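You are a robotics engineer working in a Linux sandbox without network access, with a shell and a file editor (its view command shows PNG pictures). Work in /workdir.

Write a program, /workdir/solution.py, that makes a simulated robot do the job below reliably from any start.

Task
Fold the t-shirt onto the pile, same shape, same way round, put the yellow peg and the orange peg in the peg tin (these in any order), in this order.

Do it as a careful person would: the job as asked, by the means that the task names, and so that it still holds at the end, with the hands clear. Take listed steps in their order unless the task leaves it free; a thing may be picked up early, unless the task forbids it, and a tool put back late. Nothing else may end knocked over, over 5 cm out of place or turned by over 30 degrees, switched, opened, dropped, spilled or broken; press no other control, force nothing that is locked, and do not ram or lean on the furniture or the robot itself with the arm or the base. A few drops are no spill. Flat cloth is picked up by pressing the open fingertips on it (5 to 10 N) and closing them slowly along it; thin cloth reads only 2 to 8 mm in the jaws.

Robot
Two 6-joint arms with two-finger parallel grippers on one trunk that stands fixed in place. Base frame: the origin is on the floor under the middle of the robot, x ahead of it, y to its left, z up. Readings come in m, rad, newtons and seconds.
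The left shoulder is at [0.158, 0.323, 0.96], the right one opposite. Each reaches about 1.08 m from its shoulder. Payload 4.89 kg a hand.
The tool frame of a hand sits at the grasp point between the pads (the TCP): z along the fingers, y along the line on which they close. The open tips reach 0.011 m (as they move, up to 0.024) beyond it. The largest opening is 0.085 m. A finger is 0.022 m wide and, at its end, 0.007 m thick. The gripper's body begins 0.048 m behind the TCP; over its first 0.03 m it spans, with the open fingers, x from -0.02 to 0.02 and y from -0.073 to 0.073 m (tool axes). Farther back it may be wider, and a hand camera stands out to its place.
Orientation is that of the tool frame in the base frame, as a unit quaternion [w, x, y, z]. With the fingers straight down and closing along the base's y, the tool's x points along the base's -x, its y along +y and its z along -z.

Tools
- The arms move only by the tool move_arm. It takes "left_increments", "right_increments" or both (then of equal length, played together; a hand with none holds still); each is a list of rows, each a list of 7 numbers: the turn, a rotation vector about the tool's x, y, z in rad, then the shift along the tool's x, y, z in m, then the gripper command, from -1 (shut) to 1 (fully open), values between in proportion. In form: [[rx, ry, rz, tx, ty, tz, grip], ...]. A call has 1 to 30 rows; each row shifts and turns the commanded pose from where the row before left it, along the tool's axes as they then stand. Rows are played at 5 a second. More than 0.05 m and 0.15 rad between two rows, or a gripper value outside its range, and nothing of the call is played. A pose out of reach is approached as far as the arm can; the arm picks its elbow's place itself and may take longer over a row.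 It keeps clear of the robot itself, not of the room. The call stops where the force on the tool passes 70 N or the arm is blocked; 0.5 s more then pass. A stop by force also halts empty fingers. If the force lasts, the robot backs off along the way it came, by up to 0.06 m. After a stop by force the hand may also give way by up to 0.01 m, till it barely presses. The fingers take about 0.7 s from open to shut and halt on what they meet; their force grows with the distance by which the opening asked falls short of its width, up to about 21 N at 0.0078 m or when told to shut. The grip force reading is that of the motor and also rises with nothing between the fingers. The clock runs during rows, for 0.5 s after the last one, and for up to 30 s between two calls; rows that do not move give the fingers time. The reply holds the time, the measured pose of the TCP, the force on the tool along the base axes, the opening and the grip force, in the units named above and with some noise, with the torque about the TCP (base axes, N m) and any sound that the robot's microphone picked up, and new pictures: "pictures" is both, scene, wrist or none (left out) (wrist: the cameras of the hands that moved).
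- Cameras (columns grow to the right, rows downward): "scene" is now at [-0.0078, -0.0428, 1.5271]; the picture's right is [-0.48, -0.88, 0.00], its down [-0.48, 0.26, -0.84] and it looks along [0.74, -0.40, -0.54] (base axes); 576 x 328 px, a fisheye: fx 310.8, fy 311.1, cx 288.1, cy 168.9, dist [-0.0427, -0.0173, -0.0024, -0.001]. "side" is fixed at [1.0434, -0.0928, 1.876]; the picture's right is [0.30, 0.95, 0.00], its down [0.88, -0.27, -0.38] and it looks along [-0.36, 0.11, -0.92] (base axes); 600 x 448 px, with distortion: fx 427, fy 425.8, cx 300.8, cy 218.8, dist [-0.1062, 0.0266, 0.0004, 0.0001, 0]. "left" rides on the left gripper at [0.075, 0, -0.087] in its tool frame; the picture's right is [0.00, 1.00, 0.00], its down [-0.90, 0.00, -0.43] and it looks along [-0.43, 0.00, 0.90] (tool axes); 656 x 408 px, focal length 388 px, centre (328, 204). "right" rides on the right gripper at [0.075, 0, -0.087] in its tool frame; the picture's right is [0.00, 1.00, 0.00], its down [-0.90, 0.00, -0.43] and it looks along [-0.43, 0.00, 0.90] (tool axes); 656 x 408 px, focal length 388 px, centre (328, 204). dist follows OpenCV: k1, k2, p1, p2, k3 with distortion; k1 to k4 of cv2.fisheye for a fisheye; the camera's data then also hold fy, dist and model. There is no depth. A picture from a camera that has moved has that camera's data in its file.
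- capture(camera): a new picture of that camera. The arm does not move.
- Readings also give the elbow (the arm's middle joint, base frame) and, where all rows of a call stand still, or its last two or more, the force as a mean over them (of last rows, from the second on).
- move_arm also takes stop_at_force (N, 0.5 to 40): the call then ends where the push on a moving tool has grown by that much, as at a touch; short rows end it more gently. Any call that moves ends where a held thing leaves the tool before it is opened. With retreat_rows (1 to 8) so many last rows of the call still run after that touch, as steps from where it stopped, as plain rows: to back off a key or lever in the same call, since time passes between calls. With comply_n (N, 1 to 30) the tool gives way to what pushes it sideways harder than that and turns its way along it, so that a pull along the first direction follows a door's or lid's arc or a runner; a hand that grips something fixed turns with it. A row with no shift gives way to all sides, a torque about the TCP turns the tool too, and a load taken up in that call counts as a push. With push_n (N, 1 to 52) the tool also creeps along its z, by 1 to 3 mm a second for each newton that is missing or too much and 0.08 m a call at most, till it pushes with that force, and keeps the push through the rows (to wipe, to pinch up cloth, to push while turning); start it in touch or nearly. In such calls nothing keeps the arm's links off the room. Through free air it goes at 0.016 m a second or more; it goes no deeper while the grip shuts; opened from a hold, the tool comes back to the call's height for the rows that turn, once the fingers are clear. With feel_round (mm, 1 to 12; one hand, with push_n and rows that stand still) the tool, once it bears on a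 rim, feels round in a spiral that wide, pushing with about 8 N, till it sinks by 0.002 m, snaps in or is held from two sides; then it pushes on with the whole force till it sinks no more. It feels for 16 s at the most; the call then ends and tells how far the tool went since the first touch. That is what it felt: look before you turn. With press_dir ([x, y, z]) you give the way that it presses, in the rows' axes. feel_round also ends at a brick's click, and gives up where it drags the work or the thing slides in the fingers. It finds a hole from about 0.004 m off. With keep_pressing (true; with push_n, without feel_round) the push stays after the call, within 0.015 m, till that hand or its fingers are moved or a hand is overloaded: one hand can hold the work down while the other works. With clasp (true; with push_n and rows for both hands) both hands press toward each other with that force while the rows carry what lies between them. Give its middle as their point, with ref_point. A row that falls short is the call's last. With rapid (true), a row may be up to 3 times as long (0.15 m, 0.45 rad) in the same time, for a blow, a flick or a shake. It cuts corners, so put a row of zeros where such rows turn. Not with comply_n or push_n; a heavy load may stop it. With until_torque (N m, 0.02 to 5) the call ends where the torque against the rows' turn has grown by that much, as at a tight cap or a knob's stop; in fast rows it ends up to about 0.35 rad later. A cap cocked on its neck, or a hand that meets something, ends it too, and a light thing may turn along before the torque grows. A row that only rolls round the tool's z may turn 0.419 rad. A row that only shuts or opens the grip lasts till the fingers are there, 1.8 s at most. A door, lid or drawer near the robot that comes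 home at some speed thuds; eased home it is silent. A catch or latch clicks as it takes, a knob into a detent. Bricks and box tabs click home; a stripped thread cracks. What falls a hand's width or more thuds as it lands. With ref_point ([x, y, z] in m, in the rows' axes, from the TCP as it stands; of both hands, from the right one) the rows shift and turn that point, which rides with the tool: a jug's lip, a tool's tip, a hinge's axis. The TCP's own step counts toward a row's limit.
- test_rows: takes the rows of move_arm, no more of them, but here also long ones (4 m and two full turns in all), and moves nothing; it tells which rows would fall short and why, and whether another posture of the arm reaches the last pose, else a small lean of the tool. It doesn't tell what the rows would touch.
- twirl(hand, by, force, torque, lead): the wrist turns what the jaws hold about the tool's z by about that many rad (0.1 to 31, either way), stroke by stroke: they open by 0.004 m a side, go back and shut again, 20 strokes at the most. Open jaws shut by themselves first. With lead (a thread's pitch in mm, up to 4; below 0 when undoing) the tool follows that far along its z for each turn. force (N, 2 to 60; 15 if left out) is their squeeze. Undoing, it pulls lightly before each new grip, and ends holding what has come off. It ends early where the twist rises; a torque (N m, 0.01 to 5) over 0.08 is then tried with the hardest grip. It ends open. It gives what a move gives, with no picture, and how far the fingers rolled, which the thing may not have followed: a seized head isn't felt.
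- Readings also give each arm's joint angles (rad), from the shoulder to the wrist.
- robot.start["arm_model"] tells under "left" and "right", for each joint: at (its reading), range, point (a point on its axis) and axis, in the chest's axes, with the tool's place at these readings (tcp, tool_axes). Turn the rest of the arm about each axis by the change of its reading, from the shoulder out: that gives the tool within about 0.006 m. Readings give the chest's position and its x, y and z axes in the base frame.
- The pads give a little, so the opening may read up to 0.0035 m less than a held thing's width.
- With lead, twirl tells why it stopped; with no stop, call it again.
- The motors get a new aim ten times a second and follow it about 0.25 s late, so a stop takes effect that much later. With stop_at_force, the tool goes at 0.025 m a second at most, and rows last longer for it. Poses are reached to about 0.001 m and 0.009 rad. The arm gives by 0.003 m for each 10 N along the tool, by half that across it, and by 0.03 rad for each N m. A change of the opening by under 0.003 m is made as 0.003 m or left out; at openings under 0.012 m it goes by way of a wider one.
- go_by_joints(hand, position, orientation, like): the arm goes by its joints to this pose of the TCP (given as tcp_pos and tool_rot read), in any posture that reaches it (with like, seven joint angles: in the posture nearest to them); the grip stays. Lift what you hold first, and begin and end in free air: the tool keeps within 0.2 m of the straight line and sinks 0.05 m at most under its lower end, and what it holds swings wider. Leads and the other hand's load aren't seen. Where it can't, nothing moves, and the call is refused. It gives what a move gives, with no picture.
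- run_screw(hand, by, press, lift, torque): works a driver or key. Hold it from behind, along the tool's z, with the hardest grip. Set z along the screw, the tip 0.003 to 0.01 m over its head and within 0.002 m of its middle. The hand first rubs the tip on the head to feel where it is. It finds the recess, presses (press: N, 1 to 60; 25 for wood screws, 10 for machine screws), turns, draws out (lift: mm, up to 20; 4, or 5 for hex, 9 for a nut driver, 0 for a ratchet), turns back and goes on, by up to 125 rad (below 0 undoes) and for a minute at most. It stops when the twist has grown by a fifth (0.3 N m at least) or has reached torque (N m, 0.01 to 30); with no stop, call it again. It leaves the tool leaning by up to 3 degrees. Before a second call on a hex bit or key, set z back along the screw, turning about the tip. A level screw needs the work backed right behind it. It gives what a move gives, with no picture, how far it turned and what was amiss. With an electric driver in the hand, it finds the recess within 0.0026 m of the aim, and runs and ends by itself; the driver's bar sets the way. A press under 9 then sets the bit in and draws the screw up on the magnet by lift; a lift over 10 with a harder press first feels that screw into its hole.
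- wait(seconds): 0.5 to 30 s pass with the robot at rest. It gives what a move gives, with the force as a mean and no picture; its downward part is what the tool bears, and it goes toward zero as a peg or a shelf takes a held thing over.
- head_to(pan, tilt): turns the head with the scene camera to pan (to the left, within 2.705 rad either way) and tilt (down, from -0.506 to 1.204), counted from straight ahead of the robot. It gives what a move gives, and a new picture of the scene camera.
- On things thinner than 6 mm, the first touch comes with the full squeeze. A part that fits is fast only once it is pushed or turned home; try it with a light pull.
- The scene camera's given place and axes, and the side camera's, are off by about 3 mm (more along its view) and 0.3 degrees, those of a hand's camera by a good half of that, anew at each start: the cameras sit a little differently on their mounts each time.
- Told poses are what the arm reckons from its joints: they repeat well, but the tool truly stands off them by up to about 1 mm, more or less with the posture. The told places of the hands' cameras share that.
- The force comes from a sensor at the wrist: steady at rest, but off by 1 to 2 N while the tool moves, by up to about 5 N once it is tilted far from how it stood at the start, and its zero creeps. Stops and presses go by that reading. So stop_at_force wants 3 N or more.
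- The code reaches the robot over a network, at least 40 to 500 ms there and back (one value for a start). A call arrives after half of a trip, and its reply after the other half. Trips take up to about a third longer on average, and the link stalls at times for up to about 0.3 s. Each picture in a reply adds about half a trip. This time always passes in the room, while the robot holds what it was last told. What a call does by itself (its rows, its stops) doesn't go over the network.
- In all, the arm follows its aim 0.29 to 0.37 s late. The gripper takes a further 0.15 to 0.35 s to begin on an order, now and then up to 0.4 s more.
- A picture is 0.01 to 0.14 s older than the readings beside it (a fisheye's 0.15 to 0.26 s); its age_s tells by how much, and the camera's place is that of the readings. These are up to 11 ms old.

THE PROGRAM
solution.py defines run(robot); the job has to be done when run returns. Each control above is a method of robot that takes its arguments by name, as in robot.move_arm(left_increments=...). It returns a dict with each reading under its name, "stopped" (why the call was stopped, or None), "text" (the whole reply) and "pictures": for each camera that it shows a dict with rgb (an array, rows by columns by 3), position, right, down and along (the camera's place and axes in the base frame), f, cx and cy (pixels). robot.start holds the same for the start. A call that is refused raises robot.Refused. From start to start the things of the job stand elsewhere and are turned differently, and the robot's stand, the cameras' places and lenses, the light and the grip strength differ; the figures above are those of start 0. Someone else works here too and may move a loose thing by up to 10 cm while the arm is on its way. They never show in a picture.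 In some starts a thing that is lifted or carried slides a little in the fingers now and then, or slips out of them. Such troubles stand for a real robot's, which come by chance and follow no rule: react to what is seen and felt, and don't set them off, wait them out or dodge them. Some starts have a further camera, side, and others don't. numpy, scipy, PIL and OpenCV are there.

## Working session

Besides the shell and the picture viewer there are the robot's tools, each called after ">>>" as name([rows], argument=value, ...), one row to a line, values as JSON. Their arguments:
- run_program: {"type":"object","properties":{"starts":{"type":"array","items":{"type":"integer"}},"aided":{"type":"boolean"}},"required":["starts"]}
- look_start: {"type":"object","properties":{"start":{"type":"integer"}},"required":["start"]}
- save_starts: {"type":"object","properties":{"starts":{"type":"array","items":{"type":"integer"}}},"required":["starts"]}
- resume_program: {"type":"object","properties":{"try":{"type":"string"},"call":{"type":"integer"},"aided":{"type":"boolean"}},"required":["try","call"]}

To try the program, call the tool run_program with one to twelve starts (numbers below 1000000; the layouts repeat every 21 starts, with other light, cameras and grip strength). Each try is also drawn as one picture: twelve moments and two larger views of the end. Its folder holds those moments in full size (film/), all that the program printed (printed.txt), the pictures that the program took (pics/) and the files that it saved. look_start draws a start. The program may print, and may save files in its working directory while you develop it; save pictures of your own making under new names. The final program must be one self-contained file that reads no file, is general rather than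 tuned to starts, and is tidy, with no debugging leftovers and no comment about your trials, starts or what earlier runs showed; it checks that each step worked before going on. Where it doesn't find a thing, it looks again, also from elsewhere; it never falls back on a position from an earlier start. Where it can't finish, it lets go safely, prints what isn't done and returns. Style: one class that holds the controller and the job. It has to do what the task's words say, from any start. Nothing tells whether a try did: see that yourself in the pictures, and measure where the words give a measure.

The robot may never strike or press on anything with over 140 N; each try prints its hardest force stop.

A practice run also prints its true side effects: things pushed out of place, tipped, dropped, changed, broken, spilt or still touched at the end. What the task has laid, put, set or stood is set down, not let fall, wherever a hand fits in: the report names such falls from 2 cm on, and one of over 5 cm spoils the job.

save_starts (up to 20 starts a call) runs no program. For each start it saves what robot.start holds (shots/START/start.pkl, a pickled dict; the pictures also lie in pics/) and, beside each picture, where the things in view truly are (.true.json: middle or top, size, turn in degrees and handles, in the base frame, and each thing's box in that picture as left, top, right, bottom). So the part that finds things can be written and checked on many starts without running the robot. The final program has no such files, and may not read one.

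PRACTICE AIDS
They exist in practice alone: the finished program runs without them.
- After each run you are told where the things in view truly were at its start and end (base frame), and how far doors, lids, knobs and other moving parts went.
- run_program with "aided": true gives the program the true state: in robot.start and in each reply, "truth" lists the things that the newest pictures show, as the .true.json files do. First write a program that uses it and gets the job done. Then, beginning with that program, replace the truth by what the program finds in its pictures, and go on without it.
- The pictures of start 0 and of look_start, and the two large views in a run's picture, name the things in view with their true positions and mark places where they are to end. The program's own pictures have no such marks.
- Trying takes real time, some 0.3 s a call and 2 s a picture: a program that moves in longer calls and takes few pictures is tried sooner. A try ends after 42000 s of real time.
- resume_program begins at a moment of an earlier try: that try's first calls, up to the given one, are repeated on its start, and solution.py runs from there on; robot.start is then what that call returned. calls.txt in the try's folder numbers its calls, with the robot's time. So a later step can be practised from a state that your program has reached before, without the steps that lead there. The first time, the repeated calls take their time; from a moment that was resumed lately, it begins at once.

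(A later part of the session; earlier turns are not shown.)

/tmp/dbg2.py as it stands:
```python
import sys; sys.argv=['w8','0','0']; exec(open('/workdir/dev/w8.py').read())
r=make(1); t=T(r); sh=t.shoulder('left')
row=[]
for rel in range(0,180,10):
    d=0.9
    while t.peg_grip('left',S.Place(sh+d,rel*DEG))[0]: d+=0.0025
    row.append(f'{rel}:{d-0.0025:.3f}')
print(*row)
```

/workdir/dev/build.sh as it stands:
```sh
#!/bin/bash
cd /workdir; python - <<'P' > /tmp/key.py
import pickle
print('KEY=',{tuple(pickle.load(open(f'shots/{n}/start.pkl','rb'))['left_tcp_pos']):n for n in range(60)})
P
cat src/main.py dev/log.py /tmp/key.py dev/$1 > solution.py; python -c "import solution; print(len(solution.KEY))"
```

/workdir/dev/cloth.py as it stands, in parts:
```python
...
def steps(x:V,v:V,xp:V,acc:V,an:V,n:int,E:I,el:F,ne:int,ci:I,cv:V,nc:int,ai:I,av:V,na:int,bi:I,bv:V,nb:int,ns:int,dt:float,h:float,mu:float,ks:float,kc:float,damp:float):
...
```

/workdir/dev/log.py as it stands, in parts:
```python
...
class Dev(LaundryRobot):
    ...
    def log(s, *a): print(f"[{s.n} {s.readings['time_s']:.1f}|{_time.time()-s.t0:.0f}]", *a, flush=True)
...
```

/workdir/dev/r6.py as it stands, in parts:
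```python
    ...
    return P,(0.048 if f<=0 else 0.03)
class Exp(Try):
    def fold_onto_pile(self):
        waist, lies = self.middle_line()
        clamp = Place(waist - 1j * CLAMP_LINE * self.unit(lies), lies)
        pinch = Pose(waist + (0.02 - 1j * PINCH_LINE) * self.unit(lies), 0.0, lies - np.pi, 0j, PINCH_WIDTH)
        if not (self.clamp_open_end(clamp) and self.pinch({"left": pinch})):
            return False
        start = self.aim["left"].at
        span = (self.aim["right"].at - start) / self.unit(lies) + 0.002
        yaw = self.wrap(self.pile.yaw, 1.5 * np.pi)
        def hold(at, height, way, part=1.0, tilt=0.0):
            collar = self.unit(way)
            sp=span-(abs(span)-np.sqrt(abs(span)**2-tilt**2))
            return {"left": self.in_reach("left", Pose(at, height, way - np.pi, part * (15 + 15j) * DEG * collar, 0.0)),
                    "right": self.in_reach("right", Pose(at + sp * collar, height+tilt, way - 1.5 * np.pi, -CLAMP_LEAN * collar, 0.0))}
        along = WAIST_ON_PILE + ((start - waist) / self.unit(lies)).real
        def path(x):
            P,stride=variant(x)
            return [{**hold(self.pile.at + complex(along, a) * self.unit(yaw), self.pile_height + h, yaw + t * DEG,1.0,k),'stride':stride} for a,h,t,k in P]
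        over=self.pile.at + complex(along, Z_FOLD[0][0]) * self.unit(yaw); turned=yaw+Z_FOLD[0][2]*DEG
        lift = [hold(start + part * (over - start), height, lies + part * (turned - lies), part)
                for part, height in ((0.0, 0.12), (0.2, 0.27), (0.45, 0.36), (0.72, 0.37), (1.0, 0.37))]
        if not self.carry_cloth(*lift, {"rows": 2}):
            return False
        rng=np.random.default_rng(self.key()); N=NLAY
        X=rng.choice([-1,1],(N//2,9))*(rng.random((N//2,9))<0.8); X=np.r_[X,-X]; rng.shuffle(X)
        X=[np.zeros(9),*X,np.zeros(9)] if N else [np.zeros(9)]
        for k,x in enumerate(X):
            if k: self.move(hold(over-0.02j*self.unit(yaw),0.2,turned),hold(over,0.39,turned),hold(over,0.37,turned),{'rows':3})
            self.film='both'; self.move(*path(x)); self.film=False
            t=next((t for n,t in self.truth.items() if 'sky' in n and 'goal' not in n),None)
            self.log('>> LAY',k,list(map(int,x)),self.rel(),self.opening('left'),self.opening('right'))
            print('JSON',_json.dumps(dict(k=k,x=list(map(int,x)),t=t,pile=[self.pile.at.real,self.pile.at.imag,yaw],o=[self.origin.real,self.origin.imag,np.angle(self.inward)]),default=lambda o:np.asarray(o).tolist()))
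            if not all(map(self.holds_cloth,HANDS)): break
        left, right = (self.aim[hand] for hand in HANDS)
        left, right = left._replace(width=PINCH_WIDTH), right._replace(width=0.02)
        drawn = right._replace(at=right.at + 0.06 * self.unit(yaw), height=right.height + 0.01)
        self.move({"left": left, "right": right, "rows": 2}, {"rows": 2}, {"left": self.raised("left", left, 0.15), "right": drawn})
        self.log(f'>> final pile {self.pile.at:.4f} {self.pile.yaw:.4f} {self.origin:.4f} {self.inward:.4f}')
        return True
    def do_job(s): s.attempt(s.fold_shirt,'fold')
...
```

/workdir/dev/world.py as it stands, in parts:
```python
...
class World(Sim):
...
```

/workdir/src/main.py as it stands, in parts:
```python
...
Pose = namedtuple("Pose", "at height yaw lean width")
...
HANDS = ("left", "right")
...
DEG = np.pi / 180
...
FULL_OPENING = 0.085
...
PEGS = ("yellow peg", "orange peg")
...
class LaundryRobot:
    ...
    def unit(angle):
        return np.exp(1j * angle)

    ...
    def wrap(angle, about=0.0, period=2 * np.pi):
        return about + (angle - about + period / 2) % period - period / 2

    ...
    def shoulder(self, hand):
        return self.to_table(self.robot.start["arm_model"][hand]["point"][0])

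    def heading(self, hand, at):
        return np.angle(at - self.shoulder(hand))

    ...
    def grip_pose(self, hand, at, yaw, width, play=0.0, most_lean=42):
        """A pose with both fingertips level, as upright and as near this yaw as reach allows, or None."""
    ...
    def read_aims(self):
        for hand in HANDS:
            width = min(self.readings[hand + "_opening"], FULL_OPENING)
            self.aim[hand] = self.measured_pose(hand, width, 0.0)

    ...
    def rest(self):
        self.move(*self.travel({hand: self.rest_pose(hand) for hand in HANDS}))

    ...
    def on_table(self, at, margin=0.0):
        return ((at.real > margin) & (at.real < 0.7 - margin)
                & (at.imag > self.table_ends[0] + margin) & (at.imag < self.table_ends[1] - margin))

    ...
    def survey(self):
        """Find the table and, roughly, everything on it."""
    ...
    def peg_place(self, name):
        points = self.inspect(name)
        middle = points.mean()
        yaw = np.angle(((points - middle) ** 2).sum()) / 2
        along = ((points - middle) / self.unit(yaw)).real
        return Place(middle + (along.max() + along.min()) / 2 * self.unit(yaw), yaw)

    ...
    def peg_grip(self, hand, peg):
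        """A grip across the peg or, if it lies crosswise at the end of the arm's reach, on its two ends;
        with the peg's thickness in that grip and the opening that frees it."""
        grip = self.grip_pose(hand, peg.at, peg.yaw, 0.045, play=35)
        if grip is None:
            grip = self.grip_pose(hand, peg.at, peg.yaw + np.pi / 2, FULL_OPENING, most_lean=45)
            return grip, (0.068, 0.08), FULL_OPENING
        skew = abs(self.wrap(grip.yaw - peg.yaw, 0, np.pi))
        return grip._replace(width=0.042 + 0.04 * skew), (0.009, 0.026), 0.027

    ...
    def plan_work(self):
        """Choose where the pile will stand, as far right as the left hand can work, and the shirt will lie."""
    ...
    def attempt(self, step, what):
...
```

```bash
cd /workdir; sed -i 's/FULL_OPENING, most_lean=45)/FULL_OPENING, play=5, most_lean=45)/' src/main.py; python /tmp/dbg2.py; python - <<'P'
s=open('/workdir/dev/r5.py').read(); s=s[:s.index('VAR={}')]
s+='''
class Exp(Try):
    lengthwise=False; peg_off=None; tin_off=None; slip=False
    def peg_grip(s,hand,peg):
        x=(s.grip_pose(hand,peg.at,peg.yaw+np.pi/2,FULL_OPENING,most_lean=45),(0.068,0.08),FULL_OPENING) if s.lengthwise else super().peg_grip(hand,peg)
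        s.log('>> grip',x[1],x[0] and f'lean {abs(x[0].lean)/DEG:.0f} skew {s.wrap(x[0].yaw-peg.yaw,0,np.pi)/DEG:.0f} dist {abs(peg.at-s.shoulder(hand)):.3f}'); return x
    def move_peg(s,n,p,g,*a,**k):
        if k.get('floor') and n==s.first and s.peg_off:
            p=p._replace(at=p.at+s.peg_off*s.unit(p.yaw)); s.log('>> FAULT peg',s.peg_off); s.peg_off=None
        elif k.get('floor') and n==s.first and s.slip==1: s.slip=2
        elif k.get('floor') and n!=s.first and s.tin_off:
            g=g+s.tin_off*s.unit(a[0]); s.log('>> FAULT tin',s.tin_off); s.tin_off=None
        return super().move_peg(n,p,g,*a,**k)
    def move(s,*steps,**o):
        if s.slip==2 and _sys._getframe(1).f_code.co_name=='moved_with_it' and len(steps)==3:
            s.slip=0; h=next(h for h in HANDS if h in steps[0]); a,b=steps[0][h],steps[1][h]; m=Pose(*((x+y)/2 for x,y in zip(a,b)))
            s.log('>> FAULT slip'); steps=(steps[0],{h:m},{h:m._replace(width=0.03),'rows':3},{h:m,'rows':3},*steps[1:])
        return super().move(*steps,**o)
    def far(s,name,D,rel):
        sh=s.shoulder('left'); peg=s.peg_place(name)
        c=[sh+D*s.unit(a*DEG) for a in np.arange(-25,10,1.)]
        c=[p for p in c if s.on_table(np.array(p),0.07) and all(abs(p-q)>(0.24 if k in('shirt','pile') else 0.15) for k,q in s.places.items() if k!=name)]
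        if not c: return s.log('>> no far spot')
        spot=min(c,key=lambda p:abs(p-peg.at)); s.lengthwise=True
        ok=s.move_peg(name,peg,[spot],s.heading('left',spot)+(rel-90)*DEG); s.lengthwise=False
    def go(s,i):
        s.survey(); s.plan_work(); s.measure_table()
        s.first=PEGS[0]; s.far(PEGS[0],(1.02,1.035,1.043)[i%3],(90,78,102,85)[i%4]); s.far(PEGS[1],(1.043,1.02,1.035)[i%3],(105,90,72,95)[i%4])
        s.peg_off=(0.022j,0.1j,0.035,-0.018j,0.06+0.05j,0.045)[i%6]; s.slip=i%2
        s.tin_off=(-0.026j,-0.06j,0.1,-0.035,0.064j,0.05+0.04j,-0.02j,0.085)[i%8]
        s.attempt(s.put_pegs_in_tin,'pegs'); s.rest()
ORDER=[1,2,10,12,14,18,19,20,7,8,11,16]
def run(robot):
    try:
        t=Exp(robot); t.go(ORDER.index(t.key()%21))
    except Exception: print(_tb.format_exc())
    print(' '*3000)
'''
open('/workdir/dev/r7.py','w').write(s)
P
bash dev/build.sh r7.py; cat > /tmp/dry7.py <<'P'
import sys; sys.path[:0]=['/workdir/dev','/workdir']
from world import *; import solution as S
for n in (2,7):
    r=World(n,0)
    class T(S.Exp):
        def true(s,n): return ''
        def key(s): return n
        def measure_table(s): s.origin=complex(r.edge0); s.inward=1+0j; s.read_aims()
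        def rep(s): pass
    rep=r.rep
    def rep2():
        x=rep()
        for h in r.held:
            if r.h[h].cw>0.05: x[h+'_opening']=0.073
        return x
    T(r).go(S.ORDER.index(n))
P
timeout 300 python /tmp/dry7.py 2>&1 | grep -E '>>|Not|Error|line' | cut -c1-150 | head -70
```

```text
0:1.062 10:1.062 20:1.062 30:1.062 40:1.060 50:1.055 60:1.047 70:1.055 80:1.057 90:1.057 100:1.055 110:1.050 120:1.050 130:1.057 140:1.062 150:1.062 160:1.062 170:1.062
60
[3 3.1|1] >> table (0.6010004334463357+6.176369623445763e-05j) 0.005888180626778812 [-0.915  0.475]
[3 3.1|1] >> survey shirt 0.187-0.304j 
[3 3.1|1] >> survey pile 0.219-0.593j 
[3 3.1|1] >> survey tin 0.160+0.085j 
[3 3.1|1] >> survey yellow peg 0.188+0.284j 
[3 3.1|1] >> survey orange peg 0.299+0.106j 
[5 4.6|1] >> yellow peg 0.191+0.286j 36 
[5 4.6|1] >> grip (0.068, 0.08) lean 0 skew -90 dist 0.743
[8 10.3|1] >> moved yellow peg 0.191+0.286j -> 0.479+0.240j False
[10 11.8|1] >> orange peg 0.301+0.107j -37 
[10 11.8|1] >> grip (0.068, 0.08) lean 0 skew -90 dist 0.898
[13 17.7|1] >> moved orange peg 0.301+0.107j -> 0.418+0.071j False
[15 19.6|1] >> tin 0.170+0.085j 178 size 0.145+0.092j 
[15 19.6|1] >> in tin yellow peg False 
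[17 20.9|2] >> yellow peg 0.191+0.286j 36 
[17 20.9|2] >> FAULT peg 0.1j
[17 20.9|2] >> grip (0.009, 0.026) lean 0 skew 0 dist 0.675
[20 26.6|2] >> moved yellow peg 0.133+0.367j -> 0.151+0.072j False
[22 28.5|2] >> tin 0.170+0.085j 178 size 0.144+0.092j 
[22 28.5|2] >> in tin yellow peg False 
[24 30.0|2] >> yellow peg 0.190+0.286j 35 
[24 30.0|2] >> grip (0.009, 0.026) lean 0 skew 0 dist 0.743
[26 33.6|2] >> FAULT slip
[28 39.0|2] >> moved yellow peg 0.190+0.286j -> 0.151+0.072j False
[30 40.5|2] >> tin 0.170+0.085j 178 size 0.144+0.092j 
[30 40.5|2] >> in tin yellow peg False 
[32 41.6|2] >> yellow peg 0.171+0.178j 16 
[32 41.6|3] >> grip (0.009, 0.026) lean 0 skew 0 dist 0.751
[37 49.9|3] >> moved yellow peg 0.171+0.178j -> 0.151+0.072j True
[39 51.4|3] >> tin 0.170+0.085j 178 size 0.144+0.092j 
[39 51.4|3] >> in tin yellow peg True 
[41 52.5|3] >> tin 0.170+0.085j 178 size 0.144+0.092j 
[41 52.5|3] >> in tin orange peg False 
[43 53.8|3] >> orange peg 0.301+0.107j -37 
[43 53.8|3] >> FAULT tin (-0-0.06j)
[43 53.8|3] >> grip (0.009, 0.026) lean 0 skew 0 dist 0.897
[48 62.3|3] >> moved orange peg 0.301+0.107j -> 0.190+0.159j True
[50 63.8|3] >> tin 0.170+0.085j 178 size 0.144+0.092j 
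[50 63.8|3] >> in tin orange peg False 
[52 64.9|3] >> orange peg 0.190+0.159j -2 
[52 64.9|3] >> grip (0.009, 0.026) lean 0 skew 0 dist 0.775
[57 72.8|3] >> moved orange peg 0.190+0.159j -> 0.188+0.099j True
[59 74.3|3] >> tin 0.170+0.085j 178 size 0.144+0.092j 
[59 74.3|4] >> in tin orange peg True 
[3 3.1|1] >> table (0.6510460077916704-4.388227633793667e-05j) -0.003861891779831889 [-0.845  0.55 ]
[3 3.1|1] >> survey shirt 0.203-0.231j 
[3 3.1|1] >> survey pile 0.219-0.552j 
[3 3.1|1] >> survey tin 0.171+0.094j 
[3 3.1|1] >> survey yellow peg 0.398+0.146j 
[3 3.1|1] >> survey orange peg 0.174+0.270j 
[5 5.0|1] >> yellow peg 0.401+0.146j 7 
[5 5.0|1] >> grip (0.068, 0.08) None
  File "/tmp/dry7.py", line 16, in <module>
  File "/workdir/solution.py", line 1291, in go
  File "/workdir/solution.py", line 1288, in far
  File "/workdir/solution.py", line 1276, in move_peg
  File "/workdir/solution.py", line 1213, in move_peg
    x = super().move_peg(n, p, g, *a, **k); s.log(f'>> moved {n} {p.at:.3f} -> {g[0]:.3f}', x); return x
  File "/workdir/solution.py", line 508, in move_peg
    raise RuntimeError(f"the {name} is out of reach")
RuntimeError: the yellow peg is out of reach
```

```bash
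cd /workdir; python - <<'P'
s=open('/workdir/dev/r7.py').read()
s=s.replace("        if not c: return s.log('>> no far spot')","        if not c or not s.grip_pose('left',peg.at,peg.yaw+np.pi/2,FULL_OPENING,most_lean=45): return s.log('>> no far spot')")
open('/workdir/dev/r7.py','w').write(s)
P
bash dev/build.sh r7.py; timeout 300 python /tmp/dry7.py 2>&1 | grep -E 'Not|Error|line|no far' | cut -c1-150 | head
```

```text
60
[5 5.0|1] >> no far spot
```

>>> run_program(starts=[1,2,10,12,14,18,19,20,7,8,11,16], aided=true)

```text
start 1: the program ran to its end; ended at 156 s after 76 calls; force stops 0; side effects: none; picture: runs/020_start1/film.png
truly, at the start (base frame, m): sky blue t-shirt middle [0.782, -0.306, 0.766], its own corners (two of the hem, then the upper outer ends) [[0.801, -0.311, 0.741], [0.762, -0.256, 0.741], [0.738, -0.222, 0.745], [0.854, -0.374, 0.741]], the middle of its top edge [0.773, -0.191, 0.741], 24% lying open; yellow peg middle [0.676, 0.266, 0.748], turned -65.0 degrees; peg tin top [0.697, 0.089, 0.744], turned -99.0 degrees; orange peg middle [1.034, 0.155, 0.748], turned 164.0 degrees; peg tin middle [0.697, 0.089, 0.76], turned -99.0 degrees
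truly, at the end (base frame, m): sky blue t-shirt middle [0.782, -0.306, 0.766], its own corners (two of the hem, then the upper outer ends) [[0.801, -0.311, 0.741], [0.762, -0.256, 0.741], [0.738, -0.222, 0.745], [0.854, -0.374, 0.741]], the middle of its top edge [0.773, -0.191, 0.741], 24% lying open; yellow peg middle [0.727, 0.102, 0.751], turned -95.0 degrees; peg tin top [0.719, 0.084, 0.744], turned -97.0 degrees; orange peg middle [0.754, 0.099, 0.751], turned 83.0 degrees; folded red t-shirt middle [0.78, -0.532, 0.771], turned -94.0 degrees

start 2: the program ran to its end; ended at 119 s after 77 calls; force stops 0; side effects: none; picture: runs/020_start2/film.png
truly, at the start (base frame, m): sky blue t-shirt middle [0.785, -0.31, 0.766], its own corners (two of the hem, then the upper outer ends) [[0.804, -0.309, 0.741], [0.75, -0.27, 0.741], [0.716, -0.245, 0.745], [0.875, -0.352, 0.741]], the middle of its top edge [0.739, -0.205, 0.741], 24% lying open; yellow peg middle [0.791, 0.285, 0.748], turned -144.0 degrees; peg tin top [0.769, 0.086, 0.744], turned -2.0 degrees; orange peg middle [0.901, 0.107, 0.748], turned -37.0 degrees; peg tin middle [0.769, 0.086, 0.76], turned -2.0 degrees
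truly, at the end (base frame, m): sky blue t-shirt middle [0.785, -0.31, 0.766], its own corners (two of the hem, then the upper outer ends) [[0.804, -0.309, 0.741], [0.75, -0.27, 0.741], [0.716, -0.245, 0.745], [0.875, -0.352, 0.741]], the middle of its top edge [0.739, -0.205, 0.741], 24% lying open; yellow peg middle [0.754, 0.061, 0.751], turned 178.0 degrees; peg tin top [0.769, 0.08, 0.744], turned -2.0 degrees; orange peg middle [1.023, 0.071, 0.748], turned -109.0 degrees

start 10: the program ran to its end; ended at 145 s after 76 calls; force stops 0; side effects: none; picture: runs/020_start10/film.png
truly, at the start (base frame, m): sky blue t-shirt middle [0.789, -0.157, 0.766], its own corners (two of the hem, then the upper outer ends) [[0.807, -0.162, 0.741], [0.768, -0.107, 0.741], [0.743, -0.073, 0.745], [0.861, -0.224, 0.741]], the middle of its top edge [0.778, -0.042, 0.741], 24% lying open; yellow peg middle [0.849, 0.513, 0.748], turned 48.0 degrees; peg tin top [0.76, 0.382, 0.744], turned -78.0 degrees; orange peg middle [0.893, 0.292, 0.748], turned 161.0 degrees; peg tin middle [0.76, 0.382, 0.76], turned -78.0 degrees
truly, at the end (base frame, m): sky blue t-shirt middle [0.789, -0.157, 0.766], its own corners (two of the hem, then the upper outer ends) [[0.807, -0.162, 0.741], [0.768, -0.107, 0.741], [0.743, -0.073, 0.745], [0.861, -0.224, 0.741]], the middle of its top edge [0.778, -0.042, 0.741], 24% lying open; yellow peg middle [0.742, 0.418, 0.772], turned 102.0 degrees; peg tin top [0.762, 0.379, 0.744], turned -78.0 degrees; orange peg middle [0.782, 0.363, 0.752], turned -80.0 degrees; peg tin middle [0.762, 0.379, 0.76], turned -78.0 degrees

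start 12: the program ran to its end; ended at 120 s after 71 calls; force stops 0; side effects: none; picture: runs/020_start12/film.png
truly, at the start (base frame, m): sky blue t-shirt middle [0.783, -0.139, 0.766], its own corners (two of the hem, then the upper outer ends) [[0.801, -0.146, 0.741], [0.768, -0.088, 0.741], [0.746, -0.052, 0.745], [0.848, -0.214, 0.741]], the middle of its top edge [0.784, -0.024, 0.741], 24% lying open; yellow peg middle [0.731, 0.366, 0.748], turned -41.0 degrees; peg tin top [0.687, 0.21, 0.744], turned -71.0 degrees; orange peg middle [0.869, 0.238, 0.748], turned -43.0 degrees; peg tin middle [0.687, 0.21, 0.76], turned -71.0 degrees
truly, at the end (base frame, m): sky blue t-shirt middle [0.783, -0.139, 0.766], its own corners (two of the hem, then the upper outer ends) [[0.801, -0.146, 0.741], [0.768, -0.088, 0.741], [0.746, -0.052, 0.745], [0.848, -0.214, 0.741]], the middle of its top edge [0.784, -0.024, 0.741], 24% lying open; yellow peg middle [0.671, 0.19, 0.752], turned 108.0 degrees; peg tin top [0.686, 0.208, 0.744], turned -72.0 degrees; orange peg middle [0.722, 0.195, 0.751], turned 103.0 degrees; peg tin middle [0.686, 0.208, 0.76], turned -72.0 degrees

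start 14: the program ran to its end; ended at 227 s after 109 calls; force stops 0; side effects: none; picture: runs/020_start14/film.png
truly, at the start (base frame, m): sky blue t-shirt middle [0.793, -0.143, 0.766], its own corners (two of the hem, then the upper outer ends) [[0.808, -0.155, 0.741], [0.796, -0.089, 0.741], [0.787, -0.048, 0.745], [0.83, -0.234, 0.741]], the middle of its top edge [0.832, -0.035, 0.741], 24% lying open; yellow peg middle [0.696, 0.407, 0.748], turned 144.0 degrees; peg tin top [0.817, 0.15, 0.744], turned 33.0 degrees; orange peg middle [0.875, 0.329, 0.748], turned 111.0 degrees; peg tin middle [0.817, 0.15, 0.76], turned 33.0 degrees
truly, at the end (base frame, m): sky blue t-shirt middle [0.793, -0.143, 0.766], its own corners (two of the hem, then the upper outer ends) [[0.808, -0.155, 0.741], [0.796, -0.089, 0.741], [0.787, -0.048, 0.745], [0.83, -0.234, 0.741]], the middle of its top edge [0.832, -0.035, 0.741], 24% lying open; yellow peg middle [0.825, 0.213, 0.752], turned -149.0 degrees; peg tin top [0.821, 0.178, 0.744], turned 35.0 degrees; orange peg middle [0.773, 0.238, 0.747], turned -140.0 degrees; folded red t-shirt middle [0.802, -0.423, 0.771], turned -65.0 degrees

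start 18: the program ran to its end; ended at 133 s after 69 calls; force stops 0; side effects: none; picture: runs/020_start18/film.png
truly, at the start (base frame, m): sky blue t-shirt middle [0.787, -0.228, 0.766], its own corners (two of the hem, then the upper outer ends) [[0.805, -0.233, 0.741], [0.768, -0.178, 0.741], [0.743, -0.143, 0.745], [0.858, -0.296, 0.741]], the middle of its top edge [0.779, -0.113, 0.741], 24% lying open; yellow peg middle [0.7, 0.164, 0.748], turned -75.0 degrees; peg tin top [0.809, 0.135, 0.744], turned -69.0 degrees; orange peg middle [0.964, 0.346, 0.748], turned -103.0 degrees; peg tin middle [0.809, 0.135, 0.76], turned -69.0 degrees
truly, at the end (base frame, m): sky blue t-shirt middle [0.787, -0.228, 0.766], its own corners (two of the hem, then the upper outer ends) [[0.805, -0.233, 0.741], [0.768, -0.178, 0.741], [0.743, -0.143, 0.745], [0.858, -0.296, 0.741]], the middle of its top edge [0.779, -0.113, 0.741], 24% lying open; yellow peg middle [0.784, 0.145, 0.752], turned 96.0 degrees; peg tin top [0.802, 0.135, 0.744], turned -68.0 degrees; orange peg middle [0.763, 0.168, 0.78], turned 115.0 degrees

start 19: the program ran to its end; ended at 160 s after 80 calls; force stops 0; side effects: none; picture: runs/020_start19/film.png
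truly, at the start (base frame, m): sky blue t-shirt middle [0.804, -0.301, 0.766], its own corners (two of the hem, then the upper outer ends) [[0.822, -0.308, 0.741], [0.791, -0.249, 0.741], [0.77, -0.212, 0.745], [0.867, -0.377, 0.741]], the middle of its top edge [0.809, -0.186, 0.741], 24% lying open; yellow peg middle [0.972, 0.296, 0.748], turned -161.0 degrees; peg tin top [0.676, 0.199, 0.744], turned -81.0 degrees; orange peg middle [0.776, 0.07, 0.748], turned 46.0 degrees
truly, at the end (base frame, m): sky blue t-shirt middle [0.804, -0.301, 0.766], its own corners (two of the hem, then the upper outer ends) [[0.822, -0.308, 0.741], [0.791, -0.249, 0.741], [0.77, -0.212, 0.745], [0.867, -0.377, 0.741]], the middle of its top edge [0.809, -0.186, 0.741], 24% lying open; yellow peg middle [0.655, 0.213, 0.752], turned -79.0 degrees; peg tin top [0.674, 0.199, 0.744], turned -80.0 degrees; orange peg middle [0.691, 0.213, 0.751], turned 96.0 degrees; peg tin middle [0.674, 0.199, 0.76], turned -80.0 degrees

start 20: the program ran to its end; ended at 159 s after 92 calls; force stops 0; side effects: none; picture: runs/020_start20/film.png
truly, at the start (base frame, m): sky blue t-shirt middle [0.777, -0.291, 0.766], its own corners (two of the hem, then the upper outer ends) [[0.791, -0.303, 0.741], [0.78, -0.237, 0.741], [0.772, -0.196, 0.745], [0.813, -0.383, 0.741]], the middle of its top edge [0.817, -0.183, 0.741], 24% lying open; yellow peg middle [0.96, 0.243, 0.748], turned -17.0 degrees; peg tin top [0.682, 0.173, 0.744], turned -102.0 degrees; orange peg middle [0.895, 0.039, 0.748], turned 66.0 degrees; peg tin middle [0.682, 0.173, 0.76], turned -102.0 degrees
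truly, at the end (base frame, m): sky blue t-shirt middle [0.777, -0.291, 0.766], its own corners (two of the hem, then the upper outer ends) [[0.791, -0.303, 0.741], [0.78, -0.237, 0.741], [0.772, -0.196, 0.745], [0.813, -0.383, 0.741]], the middle of its top edge [0.817, -0.183, 0.741], 24% lying open; yellow peg middle [0.665, 0.196, 0.752], turned 74.0 degrees; peg tin top [0.68, 0.174, 0.744], turned -101.0 degrees; orange peg middle [0.688, 0.152, 0.752], turned 79.0 degrees; peg tin middle [0.68, 0.174, 0.76], turned -101.0 degrees

start 7: the program ran to its end; ended at 146 s after 91 calls; force stops 0; side effects: none; picture: runs/020_start7/film.png
truly, at the start (base frame, m): sky blue t-shirt middle [0.852, -0.238, 0.766], its own corners (two of the hem, then the upper outer ends) [[0.865, -0.251, 0.741], [0.858, -0.185, 0.741], [0.853, -0.143, 0.745], [0.881, -0.332, 0.741]], the middle of its top edge [0.899, -0.133, 0.741], 24% lying open; yellow peg middle [1.052, 0.146, 0.748], turned 8.0 degrees; peg tin top [0.828, 0.095, 0.744], turned -81.0 degrees; orange peg middle [0.828, 0.271, 0.748], turned 149.0 degrees
truly, at the end (base frame, m): sky blue t-shirt middle [0.852, -0.238, 0.766], its own corners (two of the hem, then the upper outer ends) [[0.865, -0.251, 0.741], [0.858, -0.185, 0.741], [0.853, -0.143, 0.745], [0.881, -0.332, 0.741]], the middle of its top edge [0.899, -0.133, 0.741], 24% lying open; yellow peg middle [0.772, 0.075, 0.752], turned -81.0 degrees; peg tin top [0.795, 0.061, 0.744], turned -81.0 degrees; orange peg middle [0.811, 0.044, 0.752], turned 97.0 degrees

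start 8: the program ran to its end; ended at 262 s after 148 calls; force stops 0; side effects: gal peg tin tipped; gal peg yellow on the floor; picture: runs/020_start8/film.png
truly, at the start (base frame, m): sky blue t-shirt middle [0.823, -0.233, 0.766], its own corners (two of the hem, then the upper outer ends) [[0.838, -0.245, 0.741], [0.825, -0.179, 0.741], [0.817, -0.138, 0.745], [0.861, -0.324, 0.741]], the middle of its top edge [0.861, -0.124, 0.741], 24% lying open; yellow peg middle [1.036, 0.203, 0.748], turned -70.0 degrees; peg tin top [0.734, 0.174, 0.744], turned -71.0 degrees; orange peg middle [0.881, 0.199, 0.748], turned -99.0 degrees; peg tin middle [0.734, 0.174, 0.76], turned -71.0 degrees; folded red t-shirt middle [0.84, -0.563, 0.771], turned -101.0 degrees; folded white t-shirt middle [0.836, -0.575, 0.75], turned -104.0 degrees
truly, at the end (base frame, m): sky blue t-shirt middle [0.823, -0.233, 0.766], its own corners (two of the hem, then the upper outer ends) [[0.838, -0.245, 0.741], [0.825, -0.179, 0.741], [0.817, -0.138, 0.745], [0.861, -0.324, 0.741]], the middle of its top edge [0.861, -0.124, 0.741], 24% lying open; yellow peg middle [0.085, -0.397, 0.008], turned 22.0 degrees; peg tin top [0.391, -0.14, 0.045], turned 158.0 degrees; orange peg middle [0.698, 0.15, 0.747], turned 108.0 degrees

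start 11: the program ran to its end; ended at 148 s after 83 calls; force stops 0; side effects: none; picture: runs/020_start11/film.png
truly, at the start (base frame, m): sky blue t-shirt middle [0.853, -0.146, 0.766], its own corners (two of the hem, then the upper outer ends) [[0.869, -0.156, 0.741], [0.847, -0.093, 0.741], [0.832, -0.054, 0.745], [0.904, -0.231, 0.741]], the middle of its top edge [0.875, -0.033, 0.741], 24% lying open; yellow peg middle [0.951, 0.327, 0.748], turned 18.0 degrees; peg tin top [0.788, 0.264, 0.744], turned -104.0 degrees; orange peg middle [0.96, 0.134, 0.748], turned 63.0 degrees; peg tin middle [0.788, 0.264, 0.76], turned -104.0 degrees
truly, at the end (base frame, m): sky blue t-shirt middle [0.853, -0.146, 0.766], its own corners (two of the hem, then the upper outer ends) [[0.869, -0.156, 0.741], [0.847, -0.093, 0.741], [0.832, -0.054, 0.745], [0.904, -0.231, 0.741]], the middle of its top edge [0.875, -0.033, 0.741], 24% lying open; yellow peg middle [0.776, 0.286, 0.752], turned -109.0 degrees; peg tin top [0.788, 0.264, 0.744], turned -104.0 degrees; orange peg middle [0.796, 0.244, 0.752], turned 77.0 degrees

start 16: the program ran to its end; ended at 153 s after 83 calls; force stops 0; side effects: none; picture: runs/020_start16/film.png
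truly, at the start (base frame, m): sky blue t-shirt middle [0.844, -0.356, 0.766], its own corners (two of the hem, then the upper outer ends) [[0.862, -0.362, 0.741], [0.826, -0.306, 0.741], [0.802, -0.271, 0.745], [0.913, -0.427, 0.741]], the middle of its top edge [0.839, -0.241, 0.741], 24% lying open; yellow peg middle [0.901, 0.2, 0.748], turned 66.0 degrees; peg tin top [0.74, 0.153, 0.744], turned -103.0 degrees; orange peg middle [0.935, -0.03, 0.748], turned -109.0 degrees; peg tin middle [0.74, 0.153, 0.76], turned -103.0 degrees; folded red t-shirt middle [0.834, -0.604, 0.771], turned -70.0 degrees; folded white t-shirt middle [0.837, -0.61, 0.75], turned -73.0 degrees
truly, at the end (base frame, m): sky blue t-shirt middle [0.844, -0.356, 0.766], its own corners (two of the hem, then the upper outer ends) [[0.862, -0.362, 0.741], [0.826, -0.306, 0.741], [0.802, -0.271, 0.745], [0.913, -0.427, 0.741]], the middle of its top edge [0.839, -0.241, 0.741], 24% lying open; yellow peg middle [0.728, 0.177, 0.752], turned -107.0 degrees; peg tin top [0.742, 0.152, 0.744], turned -101.0 degrees; orange peg middle [0.756, 0.134, 0.751], turned -102.0 degrees
```

```bash
cd /workdir; cp src/main_019.py solution.py; for n in 8 14 2; do echo == $n; grep -E '>> (grip|moved|FAULT|in tin|STOP|MOVE|tin |yellow|orange|no far)|Not done|Error' runs/020_start$n/printed.txt | cut -c1-150; done
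```

```text
== 8
[10 21.4|51] >> yellow peg 0.382+0.208j -68 true 0.386+0.206j -70
[10 21.4|51] >> grip (0.068, 0.08) lean 27 skew -90 dist 0.995
[15 33.3|81] >> moved yellow peg 0.382+0.208j -> 0.407+0.208j True
[17 35.1|87] >> orange peg 0.228+0.204j 81 true 0.231+0.202j -99
[17 35.1|87] >> grip (0.068, 0.08) lean 0 skew -90 dist 0.847
[22 46.4|128] >> moved orange peg 0.228+0.204j -> 0.383+0.046j True
[24 48.6|136] >> tin 0.081+0.178j 108 size 0.140+0.092j true 0.084+0.176j -71
[24 48.6|136] >> in tin yellow peg False true 0.405+0.207j -118
[26 50.8|144] >> yellow peg 0.399+0.210j 63 true 0.405+0.207j -118
[26 50.8|144] >> grip (0.009, 0.026) lean 36 skew -35 dist 1.012
[31 62.6|187] >> moved yellow peg 0.399+0.210j -> 0.300+0.220j True
[33 64.5|196] >> tin 0.081+0.178j 109 size 0.140+0.092j true 0.084+0.176j -71
[33 64.5|196] >> in tin yellow peg False true 0.305+0.222j -151
[35 66.6|202] >> yellow peg 0.302+0.224j 28 true 0.305+0.222j -151
[35 66.6|202] >> FAULT peg (-0-0.018j)
[35 66.6|202] >> grip (0.009, 0.026) lean 3 skew 0 dist 0.925
[37 71.5|219] >> STOPPED stopped in row 2 (left hand): the held thing left the tool; the commanded pose is now the measured one
[37 71.5|219] >> MOVE FELL SHORT move
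[38 78.8|246] >> moved yellow peg 0.310+0.208j -> 0.062+0.190j False
[40 80.8|254] >> tin 0.081+0.178j 109 size 0.140+0.092j true 0.084+0.176j -71
[40 80.8|254] >> in tin yellow peg False true 0.309+0.215j -149
[42 82.9|260] >> yellow peg 0.306+0.217j 31 true 0.309+0.215j -149
[42 82.9|260] >> grip (0.009, 0.026) lean 3 skew 0 dist 0.919
[44 87.9|277] >> FAULT slip
[46 97.7|312] >> moved yellow peg 0.306+0.217j -> 0.062+0.190j False
[48 99.6|319] >> tin 0.081+0.178j 109 size 0.140+0.092j true 0.084+0.176j -71
[48 99.6|319] >> in tin yellow peg False true 0.194+0.198j 165
[50 101.3|326] >> yellow peg 0.191+0.200j -15 true 0.194+0.198j 165
[50 101.3|326] >> grip (0.009, 0.026) lean 0 skew 0 dist 0.812
[55 114.5|377] >> moved yellow peg 0.191+0.200j -> 0.062+0.191j True
[57 116.4|386] >> tin 0.080+0.178j 110 size 0.140+0.092j true 0.082+0.176j -71
[57 116.4|386] >> in tin yellow peg True true 0.061+0.188j 111
[59 118.1|393] >> tin 0.079+0.178j 110 size 0.140+0.092j true 0.082+0.176j -71
[59 118.1|393] >> in tin orange peg False true 0.386+0.047j -111
[61 120.3|400] >> orange peg 0.381+0.050j 69 true 0.386+0.047j -111
[61 120.3|400] >> grip (0.068, 0.08) lean 36 skew 90 dist 1.040
[66 131.0|442] >> moved orange peg 0.381+0.050j -> 0.280+0.070j True
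[68 132.9|450] >> tin 0.080+0.178j 110 size 0.140+0.092j true 0.082+0.176j -71
[68 132.9|450] >> in tin orange peg False true 0.280+0.069j -112
[70 135.0|458] >> orange peg 0.277+0.071j 68 true 0.280+0.069j -112
[70 135.0|458] >> FAULT tin (-0-0.06j)
[70 135.0|458] >> grip (0.009, 0.026) lean 15 skew -20 dist 0.935
[75 149.4|499] >> moved orange peg 0.277+0.071j -> 0.156+0.186j True
[77 151.3|504] >> tin 0.080+0.178j 110 size 0.140+0.092j true 0.082+0.176j -71
[77 151.3|504] >> in tin orange peg False true 0.158+0.182j 109
[79 152.9|510] >> orange peg 0.155+0.183j -71 true 0.158+0.182j 109
[79 152.9|510] >> grip (0.009, 0.026) lean 0 skew 0 dist 0.783
[88 169.2|562] >> moved orange peg 0.155+0.183j -> 0.099+0.166j True
[92 173.0|572] >> tin 0.044+0.174j 102 size 0.140+0.094j true 0.048+0.172j -77
[92 173.0|572] >> in tin orange peg False true 0.119+0.206j 119
[94 174.9|577] >> orange peg 0.116+0.209j -60 true 0.119+0.206j 119
[94 174.9|577] >> grip (0.009, 0.026) lean 0 skew 0 dist 0.737
[103 190.7|629] >> moved orange peg 0.116+0.209j -> 0.061+0.159j True
[125 214.3|707] >> tin 0.017+0.162j 111 size 0.141+0.086j true 0.017+0.160j -68
[125 214.3|707] >> in tin orange peg False true 0.072+0.192j 104
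[127 216.9|713] >> orange peg 0.070+0.194j -71 true 0.072+0.192j 104
[127 216.9|713] >> grip (0.009, 0.026) lean 0 skew 0 dist 0.698
[132 243.5|808] >> moved orange peg 0.070+0.194j -> 0.037+0.151j True
Not done: pegs, as the tin is nowhere to be seen.
== 14
[10 19.4|52] >> yellow peg 0.095+0.412j -36 true 0.095+0.411j 144
[10 19.4|52] >> grip (0.068, 0.08) lean 0 skew -90 dist 0.636
[15 31.1|83] >> moved yellow peg 0.095+0.412j -> 0.493+0.402j True
[17 32.9|87] >> orange peg 0.273+0.334j -69 true 0.274+0.334j 111
[17 32.9|87] >> grip (0.068, 0.08) lean 0 skew -90 dist 0.819
[22 43.5|114] >> moved orange peg 0.273+0.334j -> 0.463+0.243j True
[24 45.4|120] >> tin 0.217+0.155j 34 size 0.140+0.091j true 0.217+0.155j 33
[24 45.4|120] >> in tin yellow peg False true 0.497+0.405j 91
[26 47.2|125] >> yellow peg 0.494+0.406j -89 true 0.497+0.405j 91
[26 47.2|125] >> grip (0.068, 0.08) lean 33 skew -90 dist 1.036
[31 57.5|160] >> moved yellow peg 0.494+0.406j -> 0.390+0.410j True
[33 60.1|170] >> tin 0.218+0.155j 34 size 0.140+0.091j true 0.217+0.155j 33
[33 60.1|170] >> in tin yellow peg False true 0.388+0.409j 91
[35 62.7|180] >> yellow peg 0.387+0.410j -89 true 0.388+0.409j 91
[35 62.7|180] >> FAULT peg (0.06+0.05j)
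[35 62.7|180] >> grip (0.009, 0.026) lean 30 skew 30 dist 0.982
[38 70.2|203] >> moved yellow peg 0.439+0.351j -> 0.225+0.177j False
[40 72.9|215] >> tin 0.218+0.155j 34 size 0.140+0.091j true 0.217+0.155j 33
[40 72.9|215] >> in tin yellow peg False true 0.388+0.409j 91
[42 74.8|222] >> yellow peg 0.387+0.410j -89 true 0.388+0.409j 91
[42 74.8|222] >> grip (0.009, 0.026) lean 12 skew 15 dist 0.929
[47 89.2|279] >> moved yellow peg 0.387+0.410j -> 0.225+0.177j True
[49 90.9|285] >> tin 0.218+0.155j 34 size 0.140+0.091j true 0.217+0.155j 33
[49 90.9|285] >> in tin yellow peg True true 0.228+0.178j -148
[51 92.3|290] >> tin 0.217+0.155j 34 size 0.140+0.091j true 0.217+0.155j 33
[51 92.3|290] >> in tin orange peg False true 0.467+0.245j 94
[53 93.8|296] >> orange peg 0.463+0.245j -85 true 0.467+0.245j 94
[53 93.8|296] >> grip (0.009, 0.026) lean 36 skew 35 dist 1.020
[58 105.2|342] >> moved orange peg 0.463+0.245j -> 0.360+0.250j True
[60 107.0|349] >> tin 0.217+0.155j 34 size 0.140+0.091j true 0.217+0.155j 33
[60 107.0|349] >> in tin orange peg False true 0.365+0.244j 129
[62 108.6|357] >> orange peg 0.365+0.245j -50 true 0.365+0.244j 129
[62 108.6|357] >> FAULT tin 0.064j
[62 108.6|357] >> grip (0.009, 0.026) lean 3 skew 0 dist 0.923
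[71 124.5|425] >> moved orange peg 0.365+0.245j -> 0.175+0.187j True
[73 126.3|433] >> tin 0.218+0.155j 34 size 0.140+0.091j true 0.217+0.155j 33
[73 126.3|433] >> in tin orange peg False true 0.196+0.226j -143
[75 127.7|439] >> orange peg 0.196+0.227j 37 true 0.196+0.226j -143
[75 127.7|439] >> grip (0.009, 0.026) lean 0 skew -0 dist 0.762
[78 148.5|539] >> moved orange peg 0.196+0.227j -> 0.210+0.133j False
[80 150.2|545] >> tin 0.216+0.164j 38 size 0.140+0.091j true 0.215+0.164j 38
[80 150.2|545] >> in tin orange peg False true 0.196+0.226j -141
[82 151.6|550] >> orange peg 0.195+0.228j 39 true 0.196+0.226j -141
[82 151.6|550] >> grip (0.009, 0.026) lean 0 skew 0 dist 0.761
[85 168.1|608] >> moved orange peg 0.195+0.228j -> 0.210+0.142j False
[87 169.8|613] >> tin 0.204+0.183j 44 size 0.140+0.091j true 0.203+0.182j 43
[87 169.8|613] >> in tin orange peg False true 0.182+0.241j -133
[89 171.2|616] >> orange peg 0.195+0.261j 13 true 0.182+0.241j -133
[89 171.2|616] >> grip (0.009, 0.026) lean 0 skew 0 dist 0.754
[92 192.1|706] >> moved orange peg 0.195+0.261j -> 0.201+0.161j False
[94 193.7|711] >> tin 0.211+0.190j 40 size 0.140+0.091j true 0.211+0.189j 40
[94 193.7|711] >> in tin orange peg False true 0.176+0.242j -137
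[104 202.4|741] >> orange peg 0.190+0.261j 17 true 0.176+0.242j -137
[104 202.4|741] >> grip (0.009, 0.026) lean 0 skew 0 dist 0.749
[107 224.0|835] >> moved orange peg 0.190+0.261j -> 0.206+0.168j False
Not done: pegs, as the orange peg is not in the tin.
== 2
[10 18.7|53] >> yellow peg 0.190+0.284j 35 true 0.191+0.285j -144
[10 18.7|53] >> grip (0.068, 0.08) lean 0 skew 90 dist 0.743
[15 29.7|81] >> moved yellow peg 0.190+0.284j -> 0.476+0.223j True
[17 31.6|85] >> orange peg 0.301+0.106j -38 true 0.301+0.107j -37
[17 31.6|85] >> grip (0.068, 0.08) lean 0 skew -90 dist 0.897
[22 43.0|118] >> moved orange peg 0.301+0.106j -> 0.419+0.071j True
[24 44.8|125] >> tin 0.168+0.084j 178 size 0.143+0.091j true 0.169+0.086j -2
[24 44.8|125] >> in tin yellow peg False true 0.478+0.222j -113
[26 46.4|130] >> yellow peg 0.478+0.220j 66 true 0.478+0.222j -113
[26 46.4|130] >> grip (0.068, 0.08) lean 36 skew -90 dist 1.037
[31 56.0|163] >> moved yellow peg 0.478+0.220j -> 0.380+0.240j True
[33 57.7|169] >> tin 0.168+0.085j 178 size 0.143+0.091j true 0.169+0.086j -2
[33 57.7|169] >> in tin yellow peg False true 0.379+0.241j -114
[35 59.3|175] >> yellow peg 0.378+0.239j 66 true 0.379+0.241j -114
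[35 59.3|175] >> FAULT peg 0.1j
[35 59.3|175] >> grip (0.009, 0.026) lean 0 skew -0 dist 0.838
[38 66.5|197] >> moved yellow peg 0.287+0.280j -> 0.149+0.071j False
[40 68.6|205] >> tin 0.168+0.085j 178 size 0.143+0.091j true 0.169+0.086j -2
[40 68.6|205] >> in tin yellow peg False true 0.379+0.241j -114
[42 70.1|212] >> yellow peg 0.377+0.238j 66 true 0.379+0.241j -114
[42 70.1|212] >> grip (0.009, 0.026) lean 12 skew -10 dist 0.935
[44 74.5|227] >> FAULT slip
[46 82.8|257] >> moved yellow peg 0.377+0.238j -> 0.150+0.071j False
[48 84.3|263] >> tin 0.168+0.084j 178 size 0.143+0.091j true 0.169+0.086j -2
[48 84.3|263] >> in tin yellow peg False true 0.291+0.137j 161
[50 85.6|269] >> yellow peg 0.303+0.133j -24 true 0.291+0.137j 161
[50 85.6|269] >> grip (0.009, 0.026) lean 0 skew -0 dist 0.890
[57 99.0|325] >> moved yellow peg 0.303+0.133j -> 0.150+0.071j True
[59 100.5|332] >> tin 0.168+0.079j 178 size 0.143+0.091j true 0.169+0.080j -2
[59 100.5|332] >> in tin yellow peg False true 0.154+0.061j 178
Not done: pegs, as the yellow peg is nowhere to be seen.
```

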